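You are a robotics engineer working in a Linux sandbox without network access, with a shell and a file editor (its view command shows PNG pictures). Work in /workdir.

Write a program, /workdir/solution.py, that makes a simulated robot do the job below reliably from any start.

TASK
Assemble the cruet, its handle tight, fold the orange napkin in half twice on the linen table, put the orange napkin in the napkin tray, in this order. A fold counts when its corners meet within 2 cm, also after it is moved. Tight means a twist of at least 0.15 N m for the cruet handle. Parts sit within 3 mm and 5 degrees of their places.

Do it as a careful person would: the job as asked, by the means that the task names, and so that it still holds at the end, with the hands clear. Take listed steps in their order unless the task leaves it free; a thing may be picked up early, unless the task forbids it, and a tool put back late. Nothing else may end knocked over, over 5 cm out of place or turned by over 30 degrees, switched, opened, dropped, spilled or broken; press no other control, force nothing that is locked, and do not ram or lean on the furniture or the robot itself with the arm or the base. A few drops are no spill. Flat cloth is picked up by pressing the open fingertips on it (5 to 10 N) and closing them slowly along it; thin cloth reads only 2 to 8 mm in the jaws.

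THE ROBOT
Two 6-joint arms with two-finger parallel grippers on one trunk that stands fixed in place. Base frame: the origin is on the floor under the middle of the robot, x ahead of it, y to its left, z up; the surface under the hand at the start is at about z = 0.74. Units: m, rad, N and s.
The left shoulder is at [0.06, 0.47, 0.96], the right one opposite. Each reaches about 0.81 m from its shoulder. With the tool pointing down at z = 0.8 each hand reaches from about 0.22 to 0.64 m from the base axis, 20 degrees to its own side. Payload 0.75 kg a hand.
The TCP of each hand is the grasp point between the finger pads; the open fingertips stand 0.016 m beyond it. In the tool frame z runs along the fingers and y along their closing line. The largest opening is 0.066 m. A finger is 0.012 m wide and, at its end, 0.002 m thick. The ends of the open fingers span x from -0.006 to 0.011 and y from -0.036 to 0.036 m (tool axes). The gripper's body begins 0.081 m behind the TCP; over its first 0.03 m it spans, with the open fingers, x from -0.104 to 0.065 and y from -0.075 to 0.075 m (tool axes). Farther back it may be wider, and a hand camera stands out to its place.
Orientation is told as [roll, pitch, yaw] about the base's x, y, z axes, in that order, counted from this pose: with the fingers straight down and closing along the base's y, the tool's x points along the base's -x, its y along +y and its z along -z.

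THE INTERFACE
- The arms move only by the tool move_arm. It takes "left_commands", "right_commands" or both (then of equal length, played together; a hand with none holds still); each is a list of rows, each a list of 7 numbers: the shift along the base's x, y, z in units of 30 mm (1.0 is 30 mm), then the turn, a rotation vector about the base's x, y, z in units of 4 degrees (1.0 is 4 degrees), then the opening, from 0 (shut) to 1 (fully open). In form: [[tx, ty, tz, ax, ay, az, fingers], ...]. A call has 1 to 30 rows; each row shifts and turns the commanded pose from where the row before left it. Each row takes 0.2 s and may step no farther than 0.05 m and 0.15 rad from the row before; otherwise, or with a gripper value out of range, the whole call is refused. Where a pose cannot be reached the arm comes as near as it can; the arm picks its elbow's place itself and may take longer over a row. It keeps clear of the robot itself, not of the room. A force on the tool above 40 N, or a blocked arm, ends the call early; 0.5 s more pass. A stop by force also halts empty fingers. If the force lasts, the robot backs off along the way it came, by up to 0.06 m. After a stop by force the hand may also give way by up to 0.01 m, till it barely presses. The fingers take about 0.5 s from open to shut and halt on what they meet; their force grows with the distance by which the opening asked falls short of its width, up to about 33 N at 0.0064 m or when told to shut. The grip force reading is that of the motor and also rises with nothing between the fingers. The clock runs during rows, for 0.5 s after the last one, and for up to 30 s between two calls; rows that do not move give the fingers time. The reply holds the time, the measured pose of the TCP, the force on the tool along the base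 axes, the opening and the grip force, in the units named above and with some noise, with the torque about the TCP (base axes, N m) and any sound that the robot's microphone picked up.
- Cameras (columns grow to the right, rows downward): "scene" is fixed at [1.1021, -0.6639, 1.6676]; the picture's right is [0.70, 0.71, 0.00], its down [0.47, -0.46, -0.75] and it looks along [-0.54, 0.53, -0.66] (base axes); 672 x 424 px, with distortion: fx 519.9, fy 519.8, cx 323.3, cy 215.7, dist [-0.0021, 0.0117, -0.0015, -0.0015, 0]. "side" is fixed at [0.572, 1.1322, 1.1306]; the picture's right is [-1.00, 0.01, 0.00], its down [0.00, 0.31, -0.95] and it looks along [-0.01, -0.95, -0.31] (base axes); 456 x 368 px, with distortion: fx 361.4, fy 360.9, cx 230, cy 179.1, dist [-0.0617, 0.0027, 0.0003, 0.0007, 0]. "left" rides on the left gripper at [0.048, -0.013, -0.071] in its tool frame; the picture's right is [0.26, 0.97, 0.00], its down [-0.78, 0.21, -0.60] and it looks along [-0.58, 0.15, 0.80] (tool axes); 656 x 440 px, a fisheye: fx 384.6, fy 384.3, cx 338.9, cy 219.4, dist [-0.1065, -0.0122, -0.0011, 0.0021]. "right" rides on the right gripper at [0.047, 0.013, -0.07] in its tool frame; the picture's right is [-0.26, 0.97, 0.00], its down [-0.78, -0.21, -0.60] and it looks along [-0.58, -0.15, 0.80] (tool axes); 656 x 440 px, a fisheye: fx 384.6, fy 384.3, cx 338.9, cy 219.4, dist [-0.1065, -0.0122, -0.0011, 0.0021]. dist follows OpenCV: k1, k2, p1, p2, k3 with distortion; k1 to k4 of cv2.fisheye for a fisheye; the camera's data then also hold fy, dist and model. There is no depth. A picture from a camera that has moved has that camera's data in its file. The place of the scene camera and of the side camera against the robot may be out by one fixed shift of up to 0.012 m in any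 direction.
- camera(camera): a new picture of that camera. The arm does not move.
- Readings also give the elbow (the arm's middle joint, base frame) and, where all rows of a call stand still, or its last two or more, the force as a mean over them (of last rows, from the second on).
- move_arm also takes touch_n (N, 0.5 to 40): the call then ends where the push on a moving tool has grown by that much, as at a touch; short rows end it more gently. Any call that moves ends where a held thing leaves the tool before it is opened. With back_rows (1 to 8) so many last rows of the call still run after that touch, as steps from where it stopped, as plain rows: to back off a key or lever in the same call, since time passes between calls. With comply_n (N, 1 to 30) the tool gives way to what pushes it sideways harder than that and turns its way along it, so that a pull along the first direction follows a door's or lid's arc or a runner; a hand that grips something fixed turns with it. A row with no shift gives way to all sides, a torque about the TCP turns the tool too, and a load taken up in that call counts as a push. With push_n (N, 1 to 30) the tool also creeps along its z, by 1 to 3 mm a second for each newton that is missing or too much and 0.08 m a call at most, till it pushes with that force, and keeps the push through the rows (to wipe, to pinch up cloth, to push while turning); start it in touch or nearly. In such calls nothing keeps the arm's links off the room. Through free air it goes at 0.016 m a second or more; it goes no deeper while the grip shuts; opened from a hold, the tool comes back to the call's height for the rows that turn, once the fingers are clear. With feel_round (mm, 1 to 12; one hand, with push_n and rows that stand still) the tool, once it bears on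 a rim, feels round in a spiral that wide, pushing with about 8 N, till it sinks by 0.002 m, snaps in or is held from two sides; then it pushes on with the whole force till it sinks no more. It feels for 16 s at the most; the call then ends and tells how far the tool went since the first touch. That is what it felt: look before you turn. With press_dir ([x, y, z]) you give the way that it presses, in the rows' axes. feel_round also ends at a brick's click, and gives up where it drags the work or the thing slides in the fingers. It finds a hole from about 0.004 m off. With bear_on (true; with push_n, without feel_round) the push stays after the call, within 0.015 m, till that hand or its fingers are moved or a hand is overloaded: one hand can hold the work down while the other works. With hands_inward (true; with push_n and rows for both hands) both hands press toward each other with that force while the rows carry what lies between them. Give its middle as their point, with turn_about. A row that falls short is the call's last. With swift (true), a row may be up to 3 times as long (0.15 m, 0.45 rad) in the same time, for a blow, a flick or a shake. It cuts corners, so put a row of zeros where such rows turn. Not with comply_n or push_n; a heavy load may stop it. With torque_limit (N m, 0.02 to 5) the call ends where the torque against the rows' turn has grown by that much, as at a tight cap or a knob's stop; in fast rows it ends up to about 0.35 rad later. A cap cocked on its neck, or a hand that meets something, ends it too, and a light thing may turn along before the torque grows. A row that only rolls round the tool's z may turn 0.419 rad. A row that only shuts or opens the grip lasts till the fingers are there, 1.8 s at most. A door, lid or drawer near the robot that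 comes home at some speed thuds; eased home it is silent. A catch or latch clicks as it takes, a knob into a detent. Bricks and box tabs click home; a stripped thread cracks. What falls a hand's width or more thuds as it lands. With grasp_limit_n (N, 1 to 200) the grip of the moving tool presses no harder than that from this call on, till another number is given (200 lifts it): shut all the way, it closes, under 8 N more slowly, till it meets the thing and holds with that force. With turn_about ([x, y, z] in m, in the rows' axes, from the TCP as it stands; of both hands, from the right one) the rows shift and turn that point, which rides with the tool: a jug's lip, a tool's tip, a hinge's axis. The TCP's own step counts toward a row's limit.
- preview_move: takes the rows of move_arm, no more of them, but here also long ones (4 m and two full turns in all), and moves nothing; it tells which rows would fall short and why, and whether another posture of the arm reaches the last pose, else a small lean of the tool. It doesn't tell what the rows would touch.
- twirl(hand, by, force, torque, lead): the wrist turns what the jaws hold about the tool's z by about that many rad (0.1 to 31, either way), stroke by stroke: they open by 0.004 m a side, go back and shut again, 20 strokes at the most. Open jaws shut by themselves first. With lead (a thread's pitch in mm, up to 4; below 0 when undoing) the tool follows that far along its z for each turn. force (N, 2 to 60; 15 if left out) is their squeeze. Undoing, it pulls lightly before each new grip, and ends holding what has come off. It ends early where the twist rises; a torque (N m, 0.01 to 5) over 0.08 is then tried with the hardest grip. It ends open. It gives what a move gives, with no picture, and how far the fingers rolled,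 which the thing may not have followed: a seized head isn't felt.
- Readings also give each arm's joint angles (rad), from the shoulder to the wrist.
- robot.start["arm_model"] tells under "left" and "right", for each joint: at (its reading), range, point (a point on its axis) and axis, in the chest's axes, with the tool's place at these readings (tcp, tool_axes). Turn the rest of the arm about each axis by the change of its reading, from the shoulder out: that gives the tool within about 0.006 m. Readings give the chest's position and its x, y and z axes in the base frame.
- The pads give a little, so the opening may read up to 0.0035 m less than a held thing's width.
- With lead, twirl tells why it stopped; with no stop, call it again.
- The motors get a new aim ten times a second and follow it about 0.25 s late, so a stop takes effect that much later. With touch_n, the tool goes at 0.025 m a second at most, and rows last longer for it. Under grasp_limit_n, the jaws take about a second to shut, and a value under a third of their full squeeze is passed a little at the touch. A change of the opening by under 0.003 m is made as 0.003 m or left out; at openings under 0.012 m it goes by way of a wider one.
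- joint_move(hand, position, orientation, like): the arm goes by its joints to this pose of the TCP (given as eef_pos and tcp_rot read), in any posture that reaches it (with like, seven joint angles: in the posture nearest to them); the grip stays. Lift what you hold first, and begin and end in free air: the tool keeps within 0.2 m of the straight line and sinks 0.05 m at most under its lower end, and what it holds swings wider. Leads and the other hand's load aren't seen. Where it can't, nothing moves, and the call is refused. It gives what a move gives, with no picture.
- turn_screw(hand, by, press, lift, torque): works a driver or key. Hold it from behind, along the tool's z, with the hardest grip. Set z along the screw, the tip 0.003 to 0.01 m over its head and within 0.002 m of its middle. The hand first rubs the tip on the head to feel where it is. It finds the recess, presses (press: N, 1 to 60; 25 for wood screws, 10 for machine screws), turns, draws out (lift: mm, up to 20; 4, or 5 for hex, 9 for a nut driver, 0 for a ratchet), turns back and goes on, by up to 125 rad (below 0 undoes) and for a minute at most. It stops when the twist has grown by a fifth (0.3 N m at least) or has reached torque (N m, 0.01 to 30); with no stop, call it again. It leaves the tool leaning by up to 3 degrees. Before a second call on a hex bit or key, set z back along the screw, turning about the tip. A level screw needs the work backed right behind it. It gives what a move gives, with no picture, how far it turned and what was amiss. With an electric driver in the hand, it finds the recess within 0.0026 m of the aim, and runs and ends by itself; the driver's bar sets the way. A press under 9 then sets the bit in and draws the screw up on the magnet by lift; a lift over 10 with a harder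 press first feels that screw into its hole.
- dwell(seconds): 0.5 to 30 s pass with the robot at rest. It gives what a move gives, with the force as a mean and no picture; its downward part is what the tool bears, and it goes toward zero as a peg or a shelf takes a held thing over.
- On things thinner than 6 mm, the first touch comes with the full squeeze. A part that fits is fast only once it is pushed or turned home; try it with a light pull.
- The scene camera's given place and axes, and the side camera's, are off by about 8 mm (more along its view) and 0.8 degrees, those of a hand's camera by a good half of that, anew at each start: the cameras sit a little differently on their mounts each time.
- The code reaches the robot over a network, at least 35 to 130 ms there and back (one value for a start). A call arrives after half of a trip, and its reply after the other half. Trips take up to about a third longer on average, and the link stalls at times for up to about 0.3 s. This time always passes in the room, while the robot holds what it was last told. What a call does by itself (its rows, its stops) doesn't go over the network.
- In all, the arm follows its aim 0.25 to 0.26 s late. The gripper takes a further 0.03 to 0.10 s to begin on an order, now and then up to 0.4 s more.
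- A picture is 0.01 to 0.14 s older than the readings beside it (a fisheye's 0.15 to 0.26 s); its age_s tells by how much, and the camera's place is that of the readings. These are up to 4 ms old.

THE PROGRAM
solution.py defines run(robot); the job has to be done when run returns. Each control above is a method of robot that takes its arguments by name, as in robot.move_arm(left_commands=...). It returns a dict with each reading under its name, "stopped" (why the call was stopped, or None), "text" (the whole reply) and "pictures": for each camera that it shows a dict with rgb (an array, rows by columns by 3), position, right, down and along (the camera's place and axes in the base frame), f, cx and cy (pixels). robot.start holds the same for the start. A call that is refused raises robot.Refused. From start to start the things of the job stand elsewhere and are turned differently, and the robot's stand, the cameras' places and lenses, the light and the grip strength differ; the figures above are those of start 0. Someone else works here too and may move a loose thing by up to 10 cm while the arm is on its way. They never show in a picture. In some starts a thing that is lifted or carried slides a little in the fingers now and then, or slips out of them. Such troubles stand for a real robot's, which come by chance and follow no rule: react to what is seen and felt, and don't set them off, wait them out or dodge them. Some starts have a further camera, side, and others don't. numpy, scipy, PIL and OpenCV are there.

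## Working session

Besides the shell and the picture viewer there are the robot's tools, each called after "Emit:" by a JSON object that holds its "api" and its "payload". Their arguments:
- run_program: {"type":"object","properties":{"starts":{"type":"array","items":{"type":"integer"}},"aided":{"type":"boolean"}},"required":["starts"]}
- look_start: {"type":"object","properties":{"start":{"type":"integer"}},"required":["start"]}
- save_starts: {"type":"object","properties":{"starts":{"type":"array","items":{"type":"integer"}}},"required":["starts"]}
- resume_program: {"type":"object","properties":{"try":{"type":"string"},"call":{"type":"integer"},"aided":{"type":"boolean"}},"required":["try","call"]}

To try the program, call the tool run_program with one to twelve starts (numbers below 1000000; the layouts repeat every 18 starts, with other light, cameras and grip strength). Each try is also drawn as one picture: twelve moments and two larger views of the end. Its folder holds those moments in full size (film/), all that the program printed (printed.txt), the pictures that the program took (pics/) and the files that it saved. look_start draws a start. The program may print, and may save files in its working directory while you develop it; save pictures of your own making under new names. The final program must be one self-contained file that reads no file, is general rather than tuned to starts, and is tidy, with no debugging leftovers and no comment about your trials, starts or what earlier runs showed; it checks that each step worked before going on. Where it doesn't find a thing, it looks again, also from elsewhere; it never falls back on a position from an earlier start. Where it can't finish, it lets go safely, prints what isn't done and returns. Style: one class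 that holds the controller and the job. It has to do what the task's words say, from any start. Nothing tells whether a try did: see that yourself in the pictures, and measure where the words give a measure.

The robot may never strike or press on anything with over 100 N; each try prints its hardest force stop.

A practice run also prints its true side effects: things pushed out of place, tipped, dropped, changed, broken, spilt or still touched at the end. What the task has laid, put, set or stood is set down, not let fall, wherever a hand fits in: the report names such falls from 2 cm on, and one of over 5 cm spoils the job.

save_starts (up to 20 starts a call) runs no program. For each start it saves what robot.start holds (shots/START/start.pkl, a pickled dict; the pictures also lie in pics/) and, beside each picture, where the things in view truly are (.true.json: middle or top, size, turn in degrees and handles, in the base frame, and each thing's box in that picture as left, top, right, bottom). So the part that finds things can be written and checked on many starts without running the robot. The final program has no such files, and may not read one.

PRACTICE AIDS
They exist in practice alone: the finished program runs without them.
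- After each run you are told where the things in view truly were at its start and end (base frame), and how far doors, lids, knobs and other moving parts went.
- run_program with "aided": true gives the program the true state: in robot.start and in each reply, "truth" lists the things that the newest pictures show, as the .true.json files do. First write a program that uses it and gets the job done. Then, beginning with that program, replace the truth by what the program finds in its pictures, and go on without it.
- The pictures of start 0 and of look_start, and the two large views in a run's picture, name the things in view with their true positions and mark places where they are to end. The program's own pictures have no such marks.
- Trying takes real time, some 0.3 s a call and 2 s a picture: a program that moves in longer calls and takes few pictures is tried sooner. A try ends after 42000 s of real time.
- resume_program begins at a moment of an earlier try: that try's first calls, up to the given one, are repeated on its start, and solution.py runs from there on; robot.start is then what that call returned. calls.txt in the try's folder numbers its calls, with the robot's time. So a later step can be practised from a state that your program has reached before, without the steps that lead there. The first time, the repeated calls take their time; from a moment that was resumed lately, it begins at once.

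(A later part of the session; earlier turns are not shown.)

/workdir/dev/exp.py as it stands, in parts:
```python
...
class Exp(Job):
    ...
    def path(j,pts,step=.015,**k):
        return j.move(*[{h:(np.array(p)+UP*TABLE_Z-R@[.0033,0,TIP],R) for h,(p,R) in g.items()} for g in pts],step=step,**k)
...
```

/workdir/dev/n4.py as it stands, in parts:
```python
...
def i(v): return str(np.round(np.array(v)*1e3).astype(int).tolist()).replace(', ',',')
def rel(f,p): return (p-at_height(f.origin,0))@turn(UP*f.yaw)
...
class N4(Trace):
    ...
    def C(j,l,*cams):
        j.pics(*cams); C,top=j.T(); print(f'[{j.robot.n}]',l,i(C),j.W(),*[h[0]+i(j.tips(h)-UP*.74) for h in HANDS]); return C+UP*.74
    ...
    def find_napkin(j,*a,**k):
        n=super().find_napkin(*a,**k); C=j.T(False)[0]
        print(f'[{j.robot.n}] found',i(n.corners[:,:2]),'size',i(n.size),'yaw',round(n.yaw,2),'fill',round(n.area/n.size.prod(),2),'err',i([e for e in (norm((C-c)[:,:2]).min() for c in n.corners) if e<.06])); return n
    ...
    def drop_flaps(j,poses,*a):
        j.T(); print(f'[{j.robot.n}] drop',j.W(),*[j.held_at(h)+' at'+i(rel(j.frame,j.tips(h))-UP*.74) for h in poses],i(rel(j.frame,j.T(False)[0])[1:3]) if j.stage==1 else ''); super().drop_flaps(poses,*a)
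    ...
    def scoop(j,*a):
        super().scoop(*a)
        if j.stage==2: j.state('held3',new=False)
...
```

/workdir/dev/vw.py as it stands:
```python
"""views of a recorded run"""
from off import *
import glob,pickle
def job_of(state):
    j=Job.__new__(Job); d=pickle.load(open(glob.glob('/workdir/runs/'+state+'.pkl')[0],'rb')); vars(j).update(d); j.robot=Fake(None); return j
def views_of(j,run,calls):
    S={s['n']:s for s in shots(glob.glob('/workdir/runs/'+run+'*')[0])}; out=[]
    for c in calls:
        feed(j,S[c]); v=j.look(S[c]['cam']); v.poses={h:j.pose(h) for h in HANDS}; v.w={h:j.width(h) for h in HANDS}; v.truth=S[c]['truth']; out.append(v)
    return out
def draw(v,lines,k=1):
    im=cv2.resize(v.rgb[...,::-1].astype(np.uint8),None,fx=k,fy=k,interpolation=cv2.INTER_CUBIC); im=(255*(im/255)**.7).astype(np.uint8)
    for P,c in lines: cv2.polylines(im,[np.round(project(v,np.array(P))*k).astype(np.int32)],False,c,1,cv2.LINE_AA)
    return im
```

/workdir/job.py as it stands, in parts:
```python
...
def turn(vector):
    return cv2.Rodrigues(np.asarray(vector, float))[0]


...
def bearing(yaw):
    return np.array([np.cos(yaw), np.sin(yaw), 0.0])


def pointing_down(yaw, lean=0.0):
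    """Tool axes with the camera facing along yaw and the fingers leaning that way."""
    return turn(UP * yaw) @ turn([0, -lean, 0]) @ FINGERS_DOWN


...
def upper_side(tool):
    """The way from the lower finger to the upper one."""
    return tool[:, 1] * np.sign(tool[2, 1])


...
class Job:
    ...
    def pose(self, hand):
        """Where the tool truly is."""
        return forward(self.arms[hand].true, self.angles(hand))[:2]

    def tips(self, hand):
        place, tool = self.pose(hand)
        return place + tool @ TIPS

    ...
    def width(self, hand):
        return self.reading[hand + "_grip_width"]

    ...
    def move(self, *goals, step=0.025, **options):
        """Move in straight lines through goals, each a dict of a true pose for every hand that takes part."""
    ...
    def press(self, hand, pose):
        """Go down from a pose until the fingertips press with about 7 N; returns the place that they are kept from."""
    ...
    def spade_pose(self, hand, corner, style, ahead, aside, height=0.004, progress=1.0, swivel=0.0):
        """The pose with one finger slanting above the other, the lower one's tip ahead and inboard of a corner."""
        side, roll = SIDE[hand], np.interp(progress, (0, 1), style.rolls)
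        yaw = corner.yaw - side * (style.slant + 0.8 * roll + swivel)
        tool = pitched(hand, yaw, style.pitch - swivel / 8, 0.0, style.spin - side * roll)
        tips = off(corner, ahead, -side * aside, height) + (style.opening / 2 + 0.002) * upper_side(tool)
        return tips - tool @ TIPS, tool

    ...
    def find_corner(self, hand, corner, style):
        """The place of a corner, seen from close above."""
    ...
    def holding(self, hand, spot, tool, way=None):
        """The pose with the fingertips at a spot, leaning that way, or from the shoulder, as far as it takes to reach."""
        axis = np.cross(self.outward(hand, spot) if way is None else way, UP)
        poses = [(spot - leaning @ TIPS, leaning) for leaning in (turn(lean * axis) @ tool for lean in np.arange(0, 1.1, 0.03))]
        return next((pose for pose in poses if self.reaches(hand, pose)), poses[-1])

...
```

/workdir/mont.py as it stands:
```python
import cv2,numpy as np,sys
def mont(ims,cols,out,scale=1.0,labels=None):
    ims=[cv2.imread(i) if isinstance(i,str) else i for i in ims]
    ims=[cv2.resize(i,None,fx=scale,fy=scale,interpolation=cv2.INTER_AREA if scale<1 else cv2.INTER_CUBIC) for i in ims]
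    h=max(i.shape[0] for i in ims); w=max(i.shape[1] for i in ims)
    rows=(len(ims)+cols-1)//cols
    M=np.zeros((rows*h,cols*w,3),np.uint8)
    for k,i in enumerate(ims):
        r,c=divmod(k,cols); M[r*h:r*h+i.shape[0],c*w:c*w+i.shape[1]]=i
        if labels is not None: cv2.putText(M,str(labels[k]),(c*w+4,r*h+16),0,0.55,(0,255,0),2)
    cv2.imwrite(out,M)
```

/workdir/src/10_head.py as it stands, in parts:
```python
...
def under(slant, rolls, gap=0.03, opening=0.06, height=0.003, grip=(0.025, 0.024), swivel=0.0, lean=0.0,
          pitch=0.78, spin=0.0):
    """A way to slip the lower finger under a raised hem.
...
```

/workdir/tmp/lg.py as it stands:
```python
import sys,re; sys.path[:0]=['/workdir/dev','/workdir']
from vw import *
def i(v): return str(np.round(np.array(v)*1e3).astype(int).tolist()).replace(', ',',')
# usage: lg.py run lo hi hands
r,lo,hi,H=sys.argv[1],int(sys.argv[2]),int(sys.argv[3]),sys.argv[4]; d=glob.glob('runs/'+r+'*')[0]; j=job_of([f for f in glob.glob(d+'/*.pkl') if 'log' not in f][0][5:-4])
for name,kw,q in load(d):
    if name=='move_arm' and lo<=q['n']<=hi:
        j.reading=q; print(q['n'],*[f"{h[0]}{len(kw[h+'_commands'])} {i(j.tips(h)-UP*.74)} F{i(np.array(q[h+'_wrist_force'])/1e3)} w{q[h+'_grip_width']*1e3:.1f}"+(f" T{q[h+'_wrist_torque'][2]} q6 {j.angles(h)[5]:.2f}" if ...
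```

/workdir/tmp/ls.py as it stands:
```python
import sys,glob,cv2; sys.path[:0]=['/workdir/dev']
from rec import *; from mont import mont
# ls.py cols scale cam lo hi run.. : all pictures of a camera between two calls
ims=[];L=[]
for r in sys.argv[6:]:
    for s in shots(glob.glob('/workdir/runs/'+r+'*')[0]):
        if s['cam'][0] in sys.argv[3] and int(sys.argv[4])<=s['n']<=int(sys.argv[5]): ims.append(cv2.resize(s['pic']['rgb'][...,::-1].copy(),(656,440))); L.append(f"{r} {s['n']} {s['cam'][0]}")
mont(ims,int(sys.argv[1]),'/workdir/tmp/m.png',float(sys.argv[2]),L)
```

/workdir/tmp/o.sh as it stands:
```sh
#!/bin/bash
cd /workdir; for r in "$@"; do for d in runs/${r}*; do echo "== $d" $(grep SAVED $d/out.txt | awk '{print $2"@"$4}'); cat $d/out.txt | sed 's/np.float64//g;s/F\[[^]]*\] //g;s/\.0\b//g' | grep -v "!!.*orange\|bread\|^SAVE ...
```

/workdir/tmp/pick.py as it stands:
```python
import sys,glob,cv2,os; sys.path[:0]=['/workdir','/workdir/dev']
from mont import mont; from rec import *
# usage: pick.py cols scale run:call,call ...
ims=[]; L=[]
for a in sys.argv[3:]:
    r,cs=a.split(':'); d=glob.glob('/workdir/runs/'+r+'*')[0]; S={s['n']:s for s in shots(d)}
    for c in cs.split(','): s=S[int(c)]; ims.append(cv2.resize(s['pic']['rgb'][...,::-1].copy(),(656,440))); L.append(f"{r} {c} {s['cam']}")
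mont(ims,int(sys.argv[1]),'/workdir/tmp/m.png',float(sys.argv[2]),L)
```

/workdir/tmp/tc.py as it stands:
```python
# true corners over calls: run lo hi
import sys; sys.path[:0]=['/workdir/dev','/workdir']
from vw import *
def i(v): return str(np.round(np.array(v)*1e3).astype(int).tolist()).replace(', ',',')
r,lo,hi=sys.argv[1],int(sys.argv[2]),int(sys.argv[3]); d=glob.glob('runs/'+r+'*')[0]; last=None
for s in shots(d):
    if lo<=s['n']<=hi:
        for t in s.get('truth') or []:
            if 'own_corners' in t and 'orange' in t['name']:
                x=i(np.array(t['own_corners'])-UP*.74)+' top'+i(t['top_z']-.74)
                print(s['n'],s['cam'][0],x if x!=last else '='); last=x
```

```bash
cd /workdir && sed -n '/## fold1/,/SAVED held2/p' runs/143_start30/out.txt | cut -c1-160; python3 tmp/tc.py 143_start30 309 345; python3 tmp/lg.py 143_start30 326 341 lr; sed -n 259,372p src/20_geom.py
```

```text
[309] ## fold1 0-3[-6,0] 1-2[1,3] z [2,2,1,1] gap 6 top 6
SAVED fold1 call 309
[315] found [[418,116],[332,-36],[628,-218],[720,-72]] size [366,183] yaw -0.56 fill 0.96 err [5,2]
[321] found [[418,116],[332,-36],[626,-218],[722,-70]] size [365,184] yaw -0.56 fill 0.95 err [5,1]
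[323] fit 1.08 moved [0,3] 25 true
[326] unmoved 0.009 0.99
[331] shut w[84,404] l 
[335] fit 1.10 moved [-6,-11] 50 true 0[0,11] 3[4,2]
[338] margin 26 moved 0 tip [22,24,5] 0[9,7,30] 3[3,2,1]
[340] shut w[82,16] r 0[-14,-2,-26]
SAVED pair call 341
[343] drop w[82,16] l  at[18,133,40] [[352,1,2],[355,0,1]]
[349] fit 0.89 moved [3,-13] 150 true
[352] margin 29 moved 0 tip [22,-24,6]
[353] shut w[16,16] l 
SAVED held2 call 354
309 s [[329,-32,2],[625,-218,2],[627,-220,1],[332,-27,1]] top6
313 s =
314 l =
315 r =
319 s =
320 l =
321 r =
323 l =
325 s =
326 l =
332 s [[326,-36,2],[627,-216,2],[629,-218,1],[329,-35,1]] top17
335 r [[327,-32,2],[629,-215,2],[631,-217,1],[326,-42,1]] top77
338 r [[333,-41,30],[629,-215,2],[631,-217,1],[325,-42,1]] top77
341 s [[337,-29,30],[629,-215,2],[631,-216,1],[323,-45,1]] top77
343 s [[334,-33,42],[629,-214,2],[631,-216,1],[322,-46,1]] top55
327 l4 [423,97,13] F[0,1,5] w62.0 
328 l6 [423,97,8] F[-1,0,4] w62.0 
329 l6 [425,97,10] F[-2,3,2] w62.0 
330 l5 [424,95,2] F[-2,3,7] w62.0 
331 l14 [407,69,2] F[-8,9,5] w8.4 
333 l6 [401,49,62] F[11,-10,-4] w8.2 
334 r9 [327,-46,61] F[-6,-15,2] w66.0 
336 r11 [374,37,24] F[-3,-12,4] w60.0 
337 r12 [376,-36,28] F[6,12,-8] w60.0 
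339 r8 [373,-19,27] F[4,9,-8] w60.0 
340 r12 [358,-32,9] F[3,2,5] w1.6 
def coloured(rgb, colour):
    """Which pixels are of the named colour."""
    hsv = cv2.cvtColor(rgb.reshape(1, -1, 3).astype(np.float32) / 255, cv2.COLOR_RGB2HSV).reshape(rgb.shape)
    hue, saturation, value = np.moveaxis(hsv, -1, 0)
    hue = (hue + 60) % 360 - 60
    return {"gold": (hue > 25) & (hue < 65) & (saturation > 0.35),
            "green": (hue > 70) & (hue < 180) & (saturation > 0.25),
            "brown": (hue > -25) & (hue < 36) & (saturation > 0.15) & (value < 0.85),
            "black": value < 0.4,
            "chrome": saturation * value < 0.25,
            "white": (saturation < 0.35) & (value > 0.35)}[colour]


def cloth_votes(view, grid):
    """For each point of a grid: 1 where the view shows orange cloth, -1 where it shows wood, else 0."""
    pixels = project(view, grid)
    rgb = sample(cv2.GaussianBlur(view.rgb, (0, 0), 0.8), pixels)
    hue, saturation, value = np.moveaxis(cv2.cvtColor(rgb / 255, cv2.COLOR_RGB2HSV), -1, 0)
    hue = (hue + 60) % 360 - 60
    exposure = rgb[..., 0] / max(222.0, np.percentile(view.rgb[..., 0], 99.5))
    limit = np.interp(exposure, [0.3, 0.55, 0.9, 0.96, 1.0], [20, 22.5, 27, 29.5, 35])
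    cloth = (hue > 3) & (hue < limit) & (saturation > 0.42) & (value > 0.2)
    wood = (hue >= limit) & (hue < 70) & (value > 0.2)
    return (cloth.astype(np.float32) - wood) * (sample(view.free, pixels) > 0.99)


def largest_patch(mask):
    """The largest connected patch of a mask, with its holes filled."""
    mask = cv2.morphologyEx(mask.astype(np.uint8), cv2.MORPH_CLOSE, np.ones((3, 3)))
    mask = cv2.morphologyEx(mask, cv2.MORPH_OPEN, np.ones((3, 3)))
    contours = cv2.findContours(mask, cv2.RETR_EXTERNAL, cv2.CHAIN_APPROX_NONE)[0]
    patch = np.zeros_like(mask)
    if contours:
        cv2.drawContours(patch, [max(contours, key=cv2.contourArea)], 0, 1, -1)
    return patch


def cloth_corner(view, near, inward, radius):
    """The cloth's corner within radius of near, where two edges leave in about the two inward directions, or None."""
    grid = level_grid(near, radius + 0.06, 0.001)
    patch = largest_patch(cloth_votes(view, grid) > 0)
    open_view = cv2.erode(sample(view.free, project(view, grid)), np.ones((7, 7)), borderValue=0) > 0.99
    rim = grid[(cv2.morphologyEx(patch, cv2.MORPH_GRADIENT, np.ones((3, 3))) > 0) & open_view][:, :2]
    close = rim[norm(rim - near[:2]) < radius]
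    if len(close) < 20:
        return None
    ways = np.array(inward)[:, :2]
    corner = close[(close @ ways.sum(0)).argmin()]
    for band in (0.35, 0.15, 0.1):
        normals, levels = [], []
        for index, way in enumerate(ways):
            along, across = (rim - corner) @ way, (rim - corner) @ [-way[1], way[0]]
            edge = rim[(along > 0.004) & (along < 0.06) & (np.abs(across) < 0.002 + band * along)]
            if len(edge) < 12:
                return None
            if np.ptp(edge @ way) > 0.025:
                line = np.linalg.svd(edge - edge.mean(0), full_matrices=False)[2][0]
                ways[index] = line * np.sign(line @ way)
            normals.append(np.array([-way[1], way[0]]))
            levels.append(normals[-1] @ edge.mean(0))
        if abs(ways[0] @ ways[1]) > 0.5:
            return None
        corner = np.linalg.solve(normals, levels)
    return at_height(corner, near[2])


def cloth_slopes(view, grid):
    """On a grid, vectors up to 1 long that point from wood into cloth where the view shows the two meet."""
    votes = cloth_votes(view, grid)
    cloth, wood = [cv2.GaussianBlur(np.float32(votes * sign > 0), (0, 0), 2) for sign in (1, -1)]
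    return unit(np.stack(np.gradient(cloth - wood), -1)) * 4 * (cloth * wood)[..., None]


def fit_edges(views, frame, path, radius, swing):
    """Shift and turn a frame until a path in it has the cloth on its left and wood on its right; None if it hasn't."""
    step, best, path = 0.0015, NO_MATCH, np.array(path)
    runs = [np.linspace(start, end, int(norm(end - start) / 0.005) + 1)[1:-1] for start, end in zip(path, path[1:])]
    points = np.vstack(runs)
    normals = np.vstack([np.tile(unit(run[1] - run[0]) @ [[0, 1], [-1, 0]], (len(run), 1)) for run in runs])
    grid = level_grid(at_height(frame.origin, CLOTH_Z), step * np.ceil((radius + norm(path).max()) / step + 2), step)
    slopes = sum(cloth_slopes(view, grid) * (0.3 / (0.1 + norm(grid - view.place)))[..., None] for view in views)
    shifts = level_grid(np.zeros(3), step * round(radius / step), step)
    for yaw in frame.yaw + np.linspace(-swing, swing, 41):
        spin = turn(UP * yaw)[:2, :2]
        cells = np.round(points @ spin.T / step).astype(int) + (len(grid) - len(shifts)) // 2
        merits = np.mean([slopes[x:x + len(shifts), y:y + len(shifts)] @ normal
                          for (x, y), normal in zip(cells, normals @ spin.T)], 0) - 0.3 * norm(shifts)
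        if merits.max() > best.merit:
            best = Record(merit=merits.max(), yaw=yaw, origin=frame.origin + shifts.reshape(-1, 3)[merits.argmax()])
    return best if best.merit > 0.25 else None


def inward_ways(corners, index):
    return unit(corners[[index - 1, (index + 1) % 4]] - corners[index])


def cloth_outline(views, facing):
    """The cloth's points, area, turn and corners (near left, near right, far right, far left), or None."""
    grid = level_grid(np.array([0.5, 0.05, CLOTH_Z]), 0.45, 0.002)
    votes = sum(cloth_votes(view, grid) / norm(grid - view.place) ** 3 for view in views)
    points = grid[largest_patch(votes > 0) > 0]
    if len(points) < 2000:
        return None
    yaw = nearest_quarter(np.radians(cv2.minAreaRect(np.float32(points[:, :2] * 1000))[2]), facing)
    diagonals = np.array([[-1, 1, 0], [-1, -1, 0], [1, -1, 0], [1, 1, 0]]) @ turn(UP * yaw).T
    return Record(points=points, area=len(points) * 0.002 ** 2, yaw=yaw, corners=points[(points @ diagonals.T).argmax(0)],
                  size=np.ptp(points @ turn(UP * yaw), axis=0)[:2])


def nearest_quarter(yaw, facing):
    """Of a square's four directions, the one nearest to facing."""
    return facing + (yaw - facing + np.pi / 4) % (np.pi / 2) - np.pi / 4
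```

```bash
cd /workdir && for d in runs/14[23]_*; do echo $d $(sed -n '/## fold1/,/SAVED pair/p' $d/out.txt | grep "## fold1\|shut" | sed 's/^\[[0-9]*\]//;s/z \[.*top/top/'); done; python3 tmp/ls.py 3 0.66 l 322 350 143_start30; python3 tmp/pick.py 3 0.66 143_start30:323,326,335,338,349 143_start22:349
```

```text
runs/142_start19 ## fold1 0-3[-12,-7] 1-2[-1,-2] top 15 shut w[65,403] l shut w[42,19] r 0[7,0,-42] 3[4,0,-35]
runs/142_start21 ## fold1 0-3[-6,-5] 1-2[-1,-1] top 5 shut w[46,398] l shut w[24,20] r 0[-10,0,-34] 3[-9,1,-31]
runs/142_start23 ## fold1 0-3[-12,-8] 1-2[1,-7] top 15 shut w[24,399] l shut w[24,21] r 0[-2,0,-37] 3[-3,1,-32]
runs/142_start27 ## fold1 0-3[-7,12] 1-2[-18,7] top 19 shut w[78,400] l shut w[70,300] r shut w[70,200] r 0[-9,11,-33] shut w[78,355] l shut w[26,500] r shut w[26,400] r shut w[26,0] l shut w[26,500] r shut w[26,296] r shut w[26,0] l shut w[26,0] r 0[-61,-15,5] shut w[26,0] r 0[-53,-17,1]
runs/142_start30 ## fold1 0-3[-19,-10] 1-2[-5,-6] top 15 shut w[56,398] l shut w[54,18] r 0[-9,-4,-29] 3[-21,0,-13]
runs/142_start34 ## fold1 0-3[-7,-6] 1-2[0,-1] top 6 shut w[23,395] l shut w[23,19] r 0[-7,1,-34] 3[-6,2,-30]
runs/143_start18 ## fold1 0-3[-6,-6] 1-2[1,0] top 7 shut w[81,406] l shut w[34,20] r 0[-6,-5,-29] 3[-4,-2,-30]
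runs/143_start20 ## fold1 0-3[25,-6] 1-2[30,-2] top 5 shut w[24,404] l shut w[24,16] r 0[-23,0,-10] 3[-7,3,-35]
runs/143_start22 ## fold1 0-3[-4,-6] 1-2[-18,-4] top 18 shut w[25,403] l shut w[25,22] r 0[-12,-3,-26] 3[-13,0,-26]
runs/143_start27 ## fold1 0-3[8,-20] 1-2[0,14] top 21 shut w[81,396] l shut w[81,19] r 0[-16,4,-23] 3[-6,5,-32]
runs/143_start29
runs/143_start30 ## fold1 0-3[-6,0] 1-2[1,3] top 6 shut w[84,404] l shut w[82,16] r 0[-14,-2,-26]
```

View /workdir/tmp/m.png

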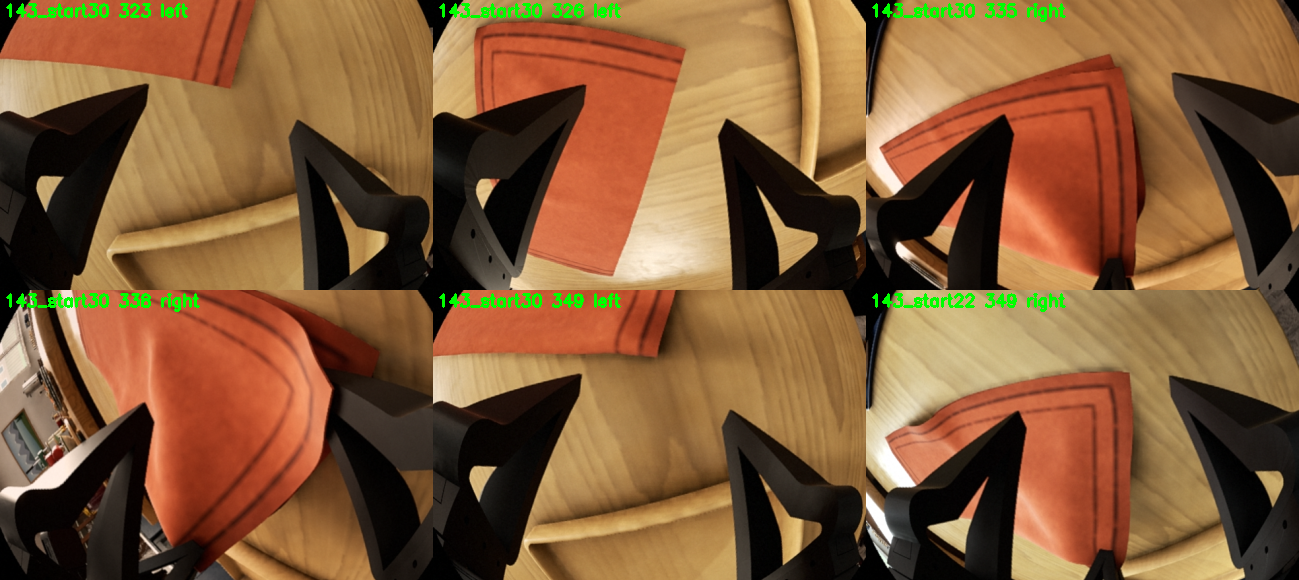

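```bash
cd /workdir; sed -n 25,55p src/20_geom.py
```

```text
def bearing(yaw):
    return np.array([np.cos(yaw), np.sin(yaw), 0.0])


def pointing_down(yaw, lean=0.0):
    """Tool axes with the camera facing along yaw and the fingers leaning that way."""
    return turn(UP * yaw) @ turn([0, -lean, 0]) @ FINGERS_DOWN


def pitched(hand, yaw, pitch, lean=0.0, spin=0.0):
    """Tool axes that close along yaw, with the fingers pitched that way and leaning toward the other hand.

    The camera faces the other hand too, unless the tool is spun about the fingers."""
    return turn(-pitch * bearing(yaw + np.pi / 2)) @ pointing_down(yaw - SIDE[hand] * np.pi / 2, lean) @ turn(spin * UP)


def upper_side(tool):
    """The way from the lower finger to the upper one."""
    return tool[:, 1] * np.sign(tool[2, 1])


def off(frame, ahead, left=0.0, height=CLOTH_Z - TABLE_Z):
    """The point so far ahead and to the left of a frame's origin, at a height over the table."""
    return at_height(frame.origin + turn(UP * frame.yaw) @ [ahead, left, 0], TABLE_Z + height)


def viewpoint(target, height, yaw, back):
    """A tool pose at a height over the table from which the hand's camera sees a target."""
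    return at_height(target - back * bearing(yaw), TABLE_Z + height), pointing_down(yaw)
```

```bash
cd /workdir
cat > solution.py <<'E'
import sys; sys.path[:0]=['/workdir/dev']
from n4 import *
def run(robot):
    j=N4(robot,'143_start30/fold1'); j.stage=1
    strip=j.find_napkin(HALVED)
    fold=Record(origin=strip.corners[0],yaw=strip.yaw)
    for pitch,slant,dz in ((.8,1.25,-.0005),(.8,1.25,.001)):
        fold.origin=j.find_corner('left',fold,UNDER_PAIR)
        S=under(slant,(0,0),opening=.05,pitch=pitch,spin=np.pi)
        P=lambda *a:j.spade_pose('left',fold,S,*a)
        j.arms['left'].opening=S.opening
        j.move({'left':P(.024,-.012,.04)},{'left':P(.024,-.012,.012)})
        j.press('left',P(.024,-.012,.008))
        tip=lambda:rel(fold,j.tips('left')-UP*.74-(j.width('left')/2+.002)*upper_side(j.pose('left')[1]))
        z=tip()[2]; print('table',i(tip())); j.C('before','left')
        for aside,h in ((-.006,dz),(.004,dz),(.012,dz),(.026,.003)):
            j.move({'left':P(.026,aside,z+h)},step=.003); print(i(tip()),j.reading['left_wrist_force']); j.C('in','left')
        j.move({'left':P(.026,-.012,z+.003)},{'left':P(.026,-.012,.05)},step=.008); j.C('out')
E
```

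```text
(no output)
```

Emit:
{"api": "resume_program", "payload": {"try": "143_start30", "call": 309, "aided": true}}

```text
start 30: the program ran to its end; ended at 565 s after 48 calls; force stops 0; side effects: none; picture: runs/144_start30/film.png
truly, at the start (base frame, m): salt pot middle [0.355, -0.272, 0.775], turned -90.0 degrees; pepper pot middle [0.355, -0.342, 0.775], turned -90.0 degrees; oregano pot middle [0.433, -0.45, 0.775], turned -90.0 degrees; mustard pot middle [0.352, -0.418, 0.775], turned -90.0 degrees; cruet column middle [0.5, -0.45, 0.771], turned -90.0 degrees; cruet handle middle [0.55, -0.42, 0.764], turned -90.0 degrees; orange napkin middle [0.491, -0.001, 0.741], its own corners [[0.323, 0.186, 0.741], [0.307, -0.169, 0.741], [0.658, -0.184, 0.741], [0.674, 0.162, 0.741]], 98% lying open; linen table top [0.545, -0.02, 0.74], turned -90.0 degrees; napkin tray top [0.445, 0.32, 0.745], turned -90.0 degrees; cruet tray middle [0.445, -0.36, 0.746], turned -90.0 degrees; cruet stand middle [0.489, -0.324, 0.783], turned -90.0 degrees
truly, at the end (base frame, m): salt pot middle [0.519, -0.358, 0.787], turned -153.0 degrees; pepper pot middle [0.524, -0.292, 0.787], turned -119.0 degrees; oregano pot middle [0.458, -0.287, 0.787], turned -105.0 degrees; mustard pot middle [0.453, -0.354, 0.787], turned -66.0 degrees; cruet column middle [0.488, -0.323, 0.783], turned -102.0 degrees; cruet handle middle [0.488, -0.323, 0.831], turned -64.0 degrees; orange napkin middle [0.524, -0.052, 0.741], its own corners [[0.329, -0.032, 0.742], [0.625, -0.218, 0.742], [0.627, -0.22, 0.741], [0.332, -0.027, 0.741]], 51% lying open; linen table top [0.545, -0.02, 0.74], turned -90.0 degrees; napkin tray top [0.446, 0.319, 0.745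], turned -90.0 degrees; napkin tray middle [0.446, 0.319, 0.755], turned -90.0 degrees; cruet tray middle [0.445, -0.36, 0.746], turned -90.0 degrees; cruet stand middle [0.488, -0.323, 0.783], turned -94.0 degrees
```

```bash
cd /workdir; tmp/o.sh 144; python3 tmp/ls.py 4 0.5 l 322 360 144
```

```text
== runs/144_start30
[315] found [[418,116],[332,-36],[626,-216],[720,-70]] size [365,182] yaw -0.56 fill 0.96 err [5,2]
[317] fit 1.08 moved [0,3] 0 true
table [26,12,2]
[322] before [[329,-32,2],[625,-218,2],[627,-220,1],[332,-27,1]] w[500,404] l[443,97,22] r[294,-244,232]
[26,7,2] [-9.1, 5.9, 4]
[325] in [[329,-32,2],[625,-218,2],[627,-220,1],[332,-27,1]] w[500,404] l[440,93,21] r[294,-244,232]
[27,1,2] [9.8, -3.2, -2.4]
[328] in [[329,-32,2],[625,-218,2],[627,-220,1],[332,-27,1]] w[500,404] l[439,87,21] r[294,-244,232]
[26,-12,4] [8.7, -4.2, -7.6]
[331] in [[329,-32,2],[625,-218,2],[627,-220,1],[332,-27,1]] w[500,404] l[430,77,24] r[294,-244,232]
[27,-26,9] [1, 1.5, -4.7]
[334] in [[329,-32,2],[625,-218,2],[627,-220,1],[332,-27,1]] w[500,404] l[425,64,29] r[294,-244,232]
[336] out [[329,-32,2],[625,-218,2],[627,-220,1],[332,-27,1]] w[500,404] l[442,98,71] r[294,-244,232]
[338] fit 1.06 moved [1,-1] 25 true
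table [26,11,3]
[343] before [[329,-32,2],[625,-218,2],[627,-220,1],[332,-27,1]] w[500,404] l[443,95,22] r[294,-244,232]
[27,6,7] [0.4, -0.3, -5.4]
[346] in [[329,-32,2],[625,-218,2],[627,-220,1],[332,-27,1]] w[500,404] l[441,90,27] r[294,-244,232]
[25,-5,3] [2.3, 0.2, 1.9]
[349] in [[329,-32,2],[625,-218,2],[627,-220,1],[332,-27,1]] w[500,404] l[434,82,23] r[294,-244,232]
[27,-13,5] [-9.7, 4.6, 3.9]
[352] in [[329,-32,2],[625,-218,2],[627,-220,1],[332,-27,1]] w[500,404] l[431,74,24] r[294,-244,232]
[26,-27,9] [9.9, -5, -6]
[355] in [[329,-32,2],[625,-218,2],[627,-220,1],[332,-27,1]] w[500,404] l[423,63,28] r[294,-244,232]
[357] out [[329,-32,2],[625,-218,2],[627,-220,1],[332,-27,1]] w[500,404] l[442,96,70] r[294,-244,232]
```

View /workdir/tmp/m.png

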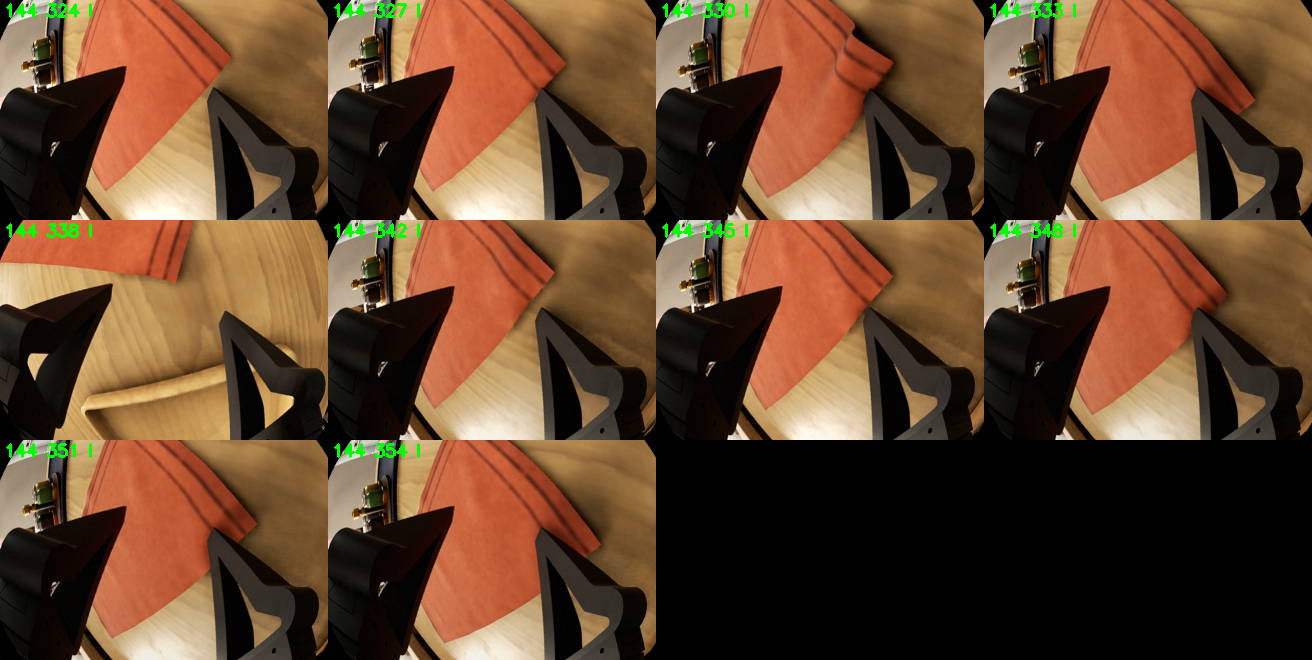

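```bash
cd /workdir && echo 0 > tmp/variant
cat > solution.py <<'E'
import sys; sys.path[:0]=['/workdir/dev']
from n4 import *
def run(robot):
    j=N4(robot,'143_start30/fold1'); j.stage=1
    strip=j.find_napkin(HALVED)
    fold=Record(origin=strip.corners[0],yaw=strip.yaw)
    j.move({'right':j.holding('right',off(fold,-.05,-.105,.03),pointing_down(.55,.45))},step=.035)
    for slope,depth in ((0,.048),(0,.048),(-.03,.048),(.03,.048)):
        fold.origin=j.find_corner('left',fold,UNDER_PAIR)
        try: j.scoop('left',off(fold,.017,-depth),fold.yaw,slope)
        except Missed as e: print(e)
        j.C('shut','right','left')
        top = off(fold, 0.023, -0.07, 0.06)
        j.move({"left": j.holding("left", top, turn(-0.55 * bearing(fold.yaw)) @ pointing_down(fold.yaw))}, step=0.015)
        j.C('up','right')
        poses = {"left": j.holding("left", off(fold, 0.015, -0.055, 0.04), j.pose("left")[1])}
        j.move(poses); j.drop_flaps(poses, bearing(fold.yaw + np.pi / 2), 0.05); j.C('down','right')
E
```

```text
(no output)
```

Emit:
{"api": "resume_program", "payload": {"try": "143_start30", "call": 309, "aided": true}}

```text
start 30: the program ran to its end; ended at 643 s after 113 calls; force stops 2, the hardest at 40 N; side effects: none; picture: runs/145_start30/film.png
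truly, at the start (base frame, m): salt pot middle [0.355, -0.272, 0.775], turned -90.0 degrees; pepper pot middle [0.355, -0.342, 0.775], turned -90.0 degrees; oregano pot middle [0.433, -0.45, 0.775], turned -90.0 degrees; mustard pot middle [0.352, -0.418, 0.775], turned -90.0 degrees; cruet column middle [0.5, -0.45, 0.771], turned -90.0 degrees; cruet handle middle [0.55, -0.42, 0.764], turned -90.0 degrees; orange napkin middle [0.491, -0.001, 0.741], its own corners [[0.323, 0.186, 0.741], [0.307, -0.169, 0.741], [0.658, -0.184, 0.741], [0.674, 0.162, 0.741]], 98% lying open; linen table top [0.545, -0.02, 0.74], turned -90.0 degrees; napkin tray top [0.445, 0.32, 0.745], turned -90.0 degrees; cruet tray middle [0.445, -0.36, 0.746], turned -90.0 degrees; cruet stand middle [0.489, -0.324, 0.783], turned -90.0 degrees
truly, at the end (base frame, m): salt pot middle [0.519, -0.358, 0.787], turned -153.0 degrees; pepper pot middle [0.524, -0.292, 0.787], turned -119.0 degrees; oregano pot middle [0.458, -0.287, 0.787], turned -105.0 degrees; mustard pot middle [0.453, -0.354, 0.787], turned -66.0 degrees; cruet column middle [0.488, -0.323, 0.783], turned -102.0 degrees; cruet handle middle [0.488, -0.323, 0.831], turned -64.0 degrees; orange napkin middle [0.508, -0.057, 0.741], its own corners [[0.312, -0.052, 0.741], [0.633, -0.204, 0.742], [0.638, -0.207, 0.741], [0.315, -0.068, 0.741]], 51% lying open; linen table top [0.545, -0.02, 0.74], turned -90.0 degrees; napkin tray top [0.445, 0.32, 0.745], turned -90.0 degrees; napkin tray middle [0.445, 0.32, 0.755], turned -90.0 degrees; cruet stand middle [0.488, -0.323, 0.783], turned -94.0 degrees; cruet tray middle [0.445, -0.36, 0.746], turned -90.0 degrees
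```

```bash
cd /workdir && SKIP='fit\|unmoved\|shut w' tmp/o.sh 145 | sed 's/ r\[.*//'; python3 tmp/ls.py 3 0.62 r 322 430 145
```

```text
== runs/145_start30
[315] found [[418,116],[332,-36],[626,-216],[720,-72]] size [364,181] yaw -0.56 fill 0.97 err [5,2]
[330] shut [[325,-33,1],[627,-214,2],[628,-216,1],[328,-34,1]] w[84,404] l[407,69,2]
[333] up [[323,-35,2],[629,-212,2],[630,-215,1],[324,-41,1]] w[84,404] l[401,49,62]
[335] drop w[84,404] l  at[13,-55,40] [[352,-170,2],[354,-172,1]]
[339] down [[322,-33,2],[629,-212,2],[630,-215,1],[324,-42,1]] w[504,404] l[416,90,135]
[354] shut [[320,-41,2],[628,-210,2],[631,-212,1],[322,-49,1]] w[84,404] l[393,61,2]
[357] up [[312,-55,1],[634,-205,2],[637,-208,1],[316,-67,1]] w[20,404] l[384,40,62]
[359] drop w[20,404] l  at[7,-56,40] [[341,-188,2],[346,-189,1]]
[363] down [[312,-52,1],[633,-204,2],[638,-207,1],[315,-68,1]] w[504,404] l[401,79,137]
  ** [369] OOR: row 2 (row 2: the arm would meet the other arm; short by 0.008 left OOR: row 2 (row 2: the arm would meet the other arm; short by 0.00
  ** [370] OOR: row 5 (row 5: the arm would meet the other arm; short by 0.004 left OOR: row 5 (row 5: the arm would meet the other arm; short by 0.00
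  ** [371] OOR: row 3 (row 3: the arm would meet the other arm; short by 0.013 left OOR: row 3 (row 3: the arm would meet the other arm; short by 0.01
  ** [372] OOR: row 3 (row 3: the arm would meet the other arm; short by 0.007 left OOR: row 3 (row 3: the arm would meet the other arm; short by 0.00
  ** [373] OOR: row 1 (row 1: the arm would meet the other arm; short by 0.004 left OOR: row 1 (row 1: the arm would meet the other arm; short by 0.00
  ** [374] OOR: row 3 (row 3: the arm would meet the other arm; short by 0.019 left OOR: row 3 (row 3: the arm would meet the other arm; short by 0.01
  ** [375] OOR: row 1 (row 1: the arm would meet the other arm; short by 0.005 left OOR: row 1 (row 1: the arm would meet the other arm; short by 0.00
  ** [376] OOR: row 1 (row 1: the arm would meet the other arm; short by 0.009 left OOR: row 1 (row 1: the arm would meet the other arm; short by 0.00
  ** [377] OOR: row 1 (row 1: the arm would meet the other arm; short by 0.014 left OOR: row 1 (row 1: the arm would meet the other arm; short by 0.01
  ** [378] OOR: row 1 (row 1: the arm would meet the other arm; short by 0.003 left OOR: row 1 (row 1: the arm would meet the other arm; short by 0.00
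the napkin is not in the fingers
[383] shut [[312,-52,1],[633,-204,2],[638,-207,1],[315,-68,1]] w[0,404] l[381,41,23]
[386] up [[312,-52,1],[633,-204,2],[638,-207,1],[315,-68,1]] w[0,404] l[359,15,71]
[388] drop w[0,404] l  at[7,-56,51] [[339,-194,2],[345,-195,1]]
  ** [390] stopped in row 6 (left hand): the force on the tool passed its limit at 40 N (the readings are from after the 
[392] down [[312,-52,1],[633,-204,2],[638,-207,1],[315,-68,1]] w[502,404] l[358,51,72]
  ** [400] OOR: row 5 (row 5: the arm would meet the other arm; short by 0.005 left OOR: row 5 (row 5: the arm would meet the other arm; short by 0.00
  ** [401] OOR: row 3 (row 3: the arm would meet the other arm; short by 0.008 left OOR: row 3 (row 3: the arm would meet the other arm; short by 0.00
  ** [402] OOR: row 4 (row 4: the arm would meet the other arm; short by 0.008 left OOR: row 4 (row 4: the arm would meet the other arm; short by 0.00
  ** [403] OOR: row 1 (row 1: the arm would meet the other arm; short by 0.007 left OOR: row 1 (row 1: the arm would meet the other arm; short by 0.00
  ** [404] OOR: row 3 (row 3: the arm would meet the other arm; short by 0.007 left OOR: row 3 (row 3: the arm would meet the other arm; short by 0.00
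  ** [405] OOR: row 3 (row 3: the arm would meet the other arm; short by 0.019 left OOR: row 3 (row 3: the arm would meet the other arm; short by 0.01
  ** [406] OOR: row 3 (row 3: the arm would meet the other arm; short by 0.019 left OOR: row 3 (row 3: the arm would meet the other arm; short by 0.01
  ** [407] OOR: row 2 (row 2: the arm would meet the other arm; short by 0.003 left OOR: row 2 (row 2: the arm would meet the other arm; short by 0.00
  ** [408] OOR: row 1 (row 1: the arm would meet the other arm; short by 0.008 left OOR: row 1 (row 1: the arm would meet the other arm; short by 0.00
the napkin is not in the fingers
[413] shut [[312,-52,1],[633,-204,2],[638,-207,1],[315,-68,1]] w[0,404] l[385,67,17]
[416] up [[312,-52,1],[633,-204,2],[638,-207,1],[315,-68,1]] w[0,404] l[360,16,71]
[418] drop w[0,404] l  at[0,-57,36] [[340,-196,2],[345,-197,1]]
  ** [420] stopped in row 7 (left hand): the force on the tool passed its limit at 40 N (the readings are from after the 
[422] down [[312,-52,1],[633,-204,2],[638,-207,1],[315,-68,1]] w[496,404] l[369,65,88]
```

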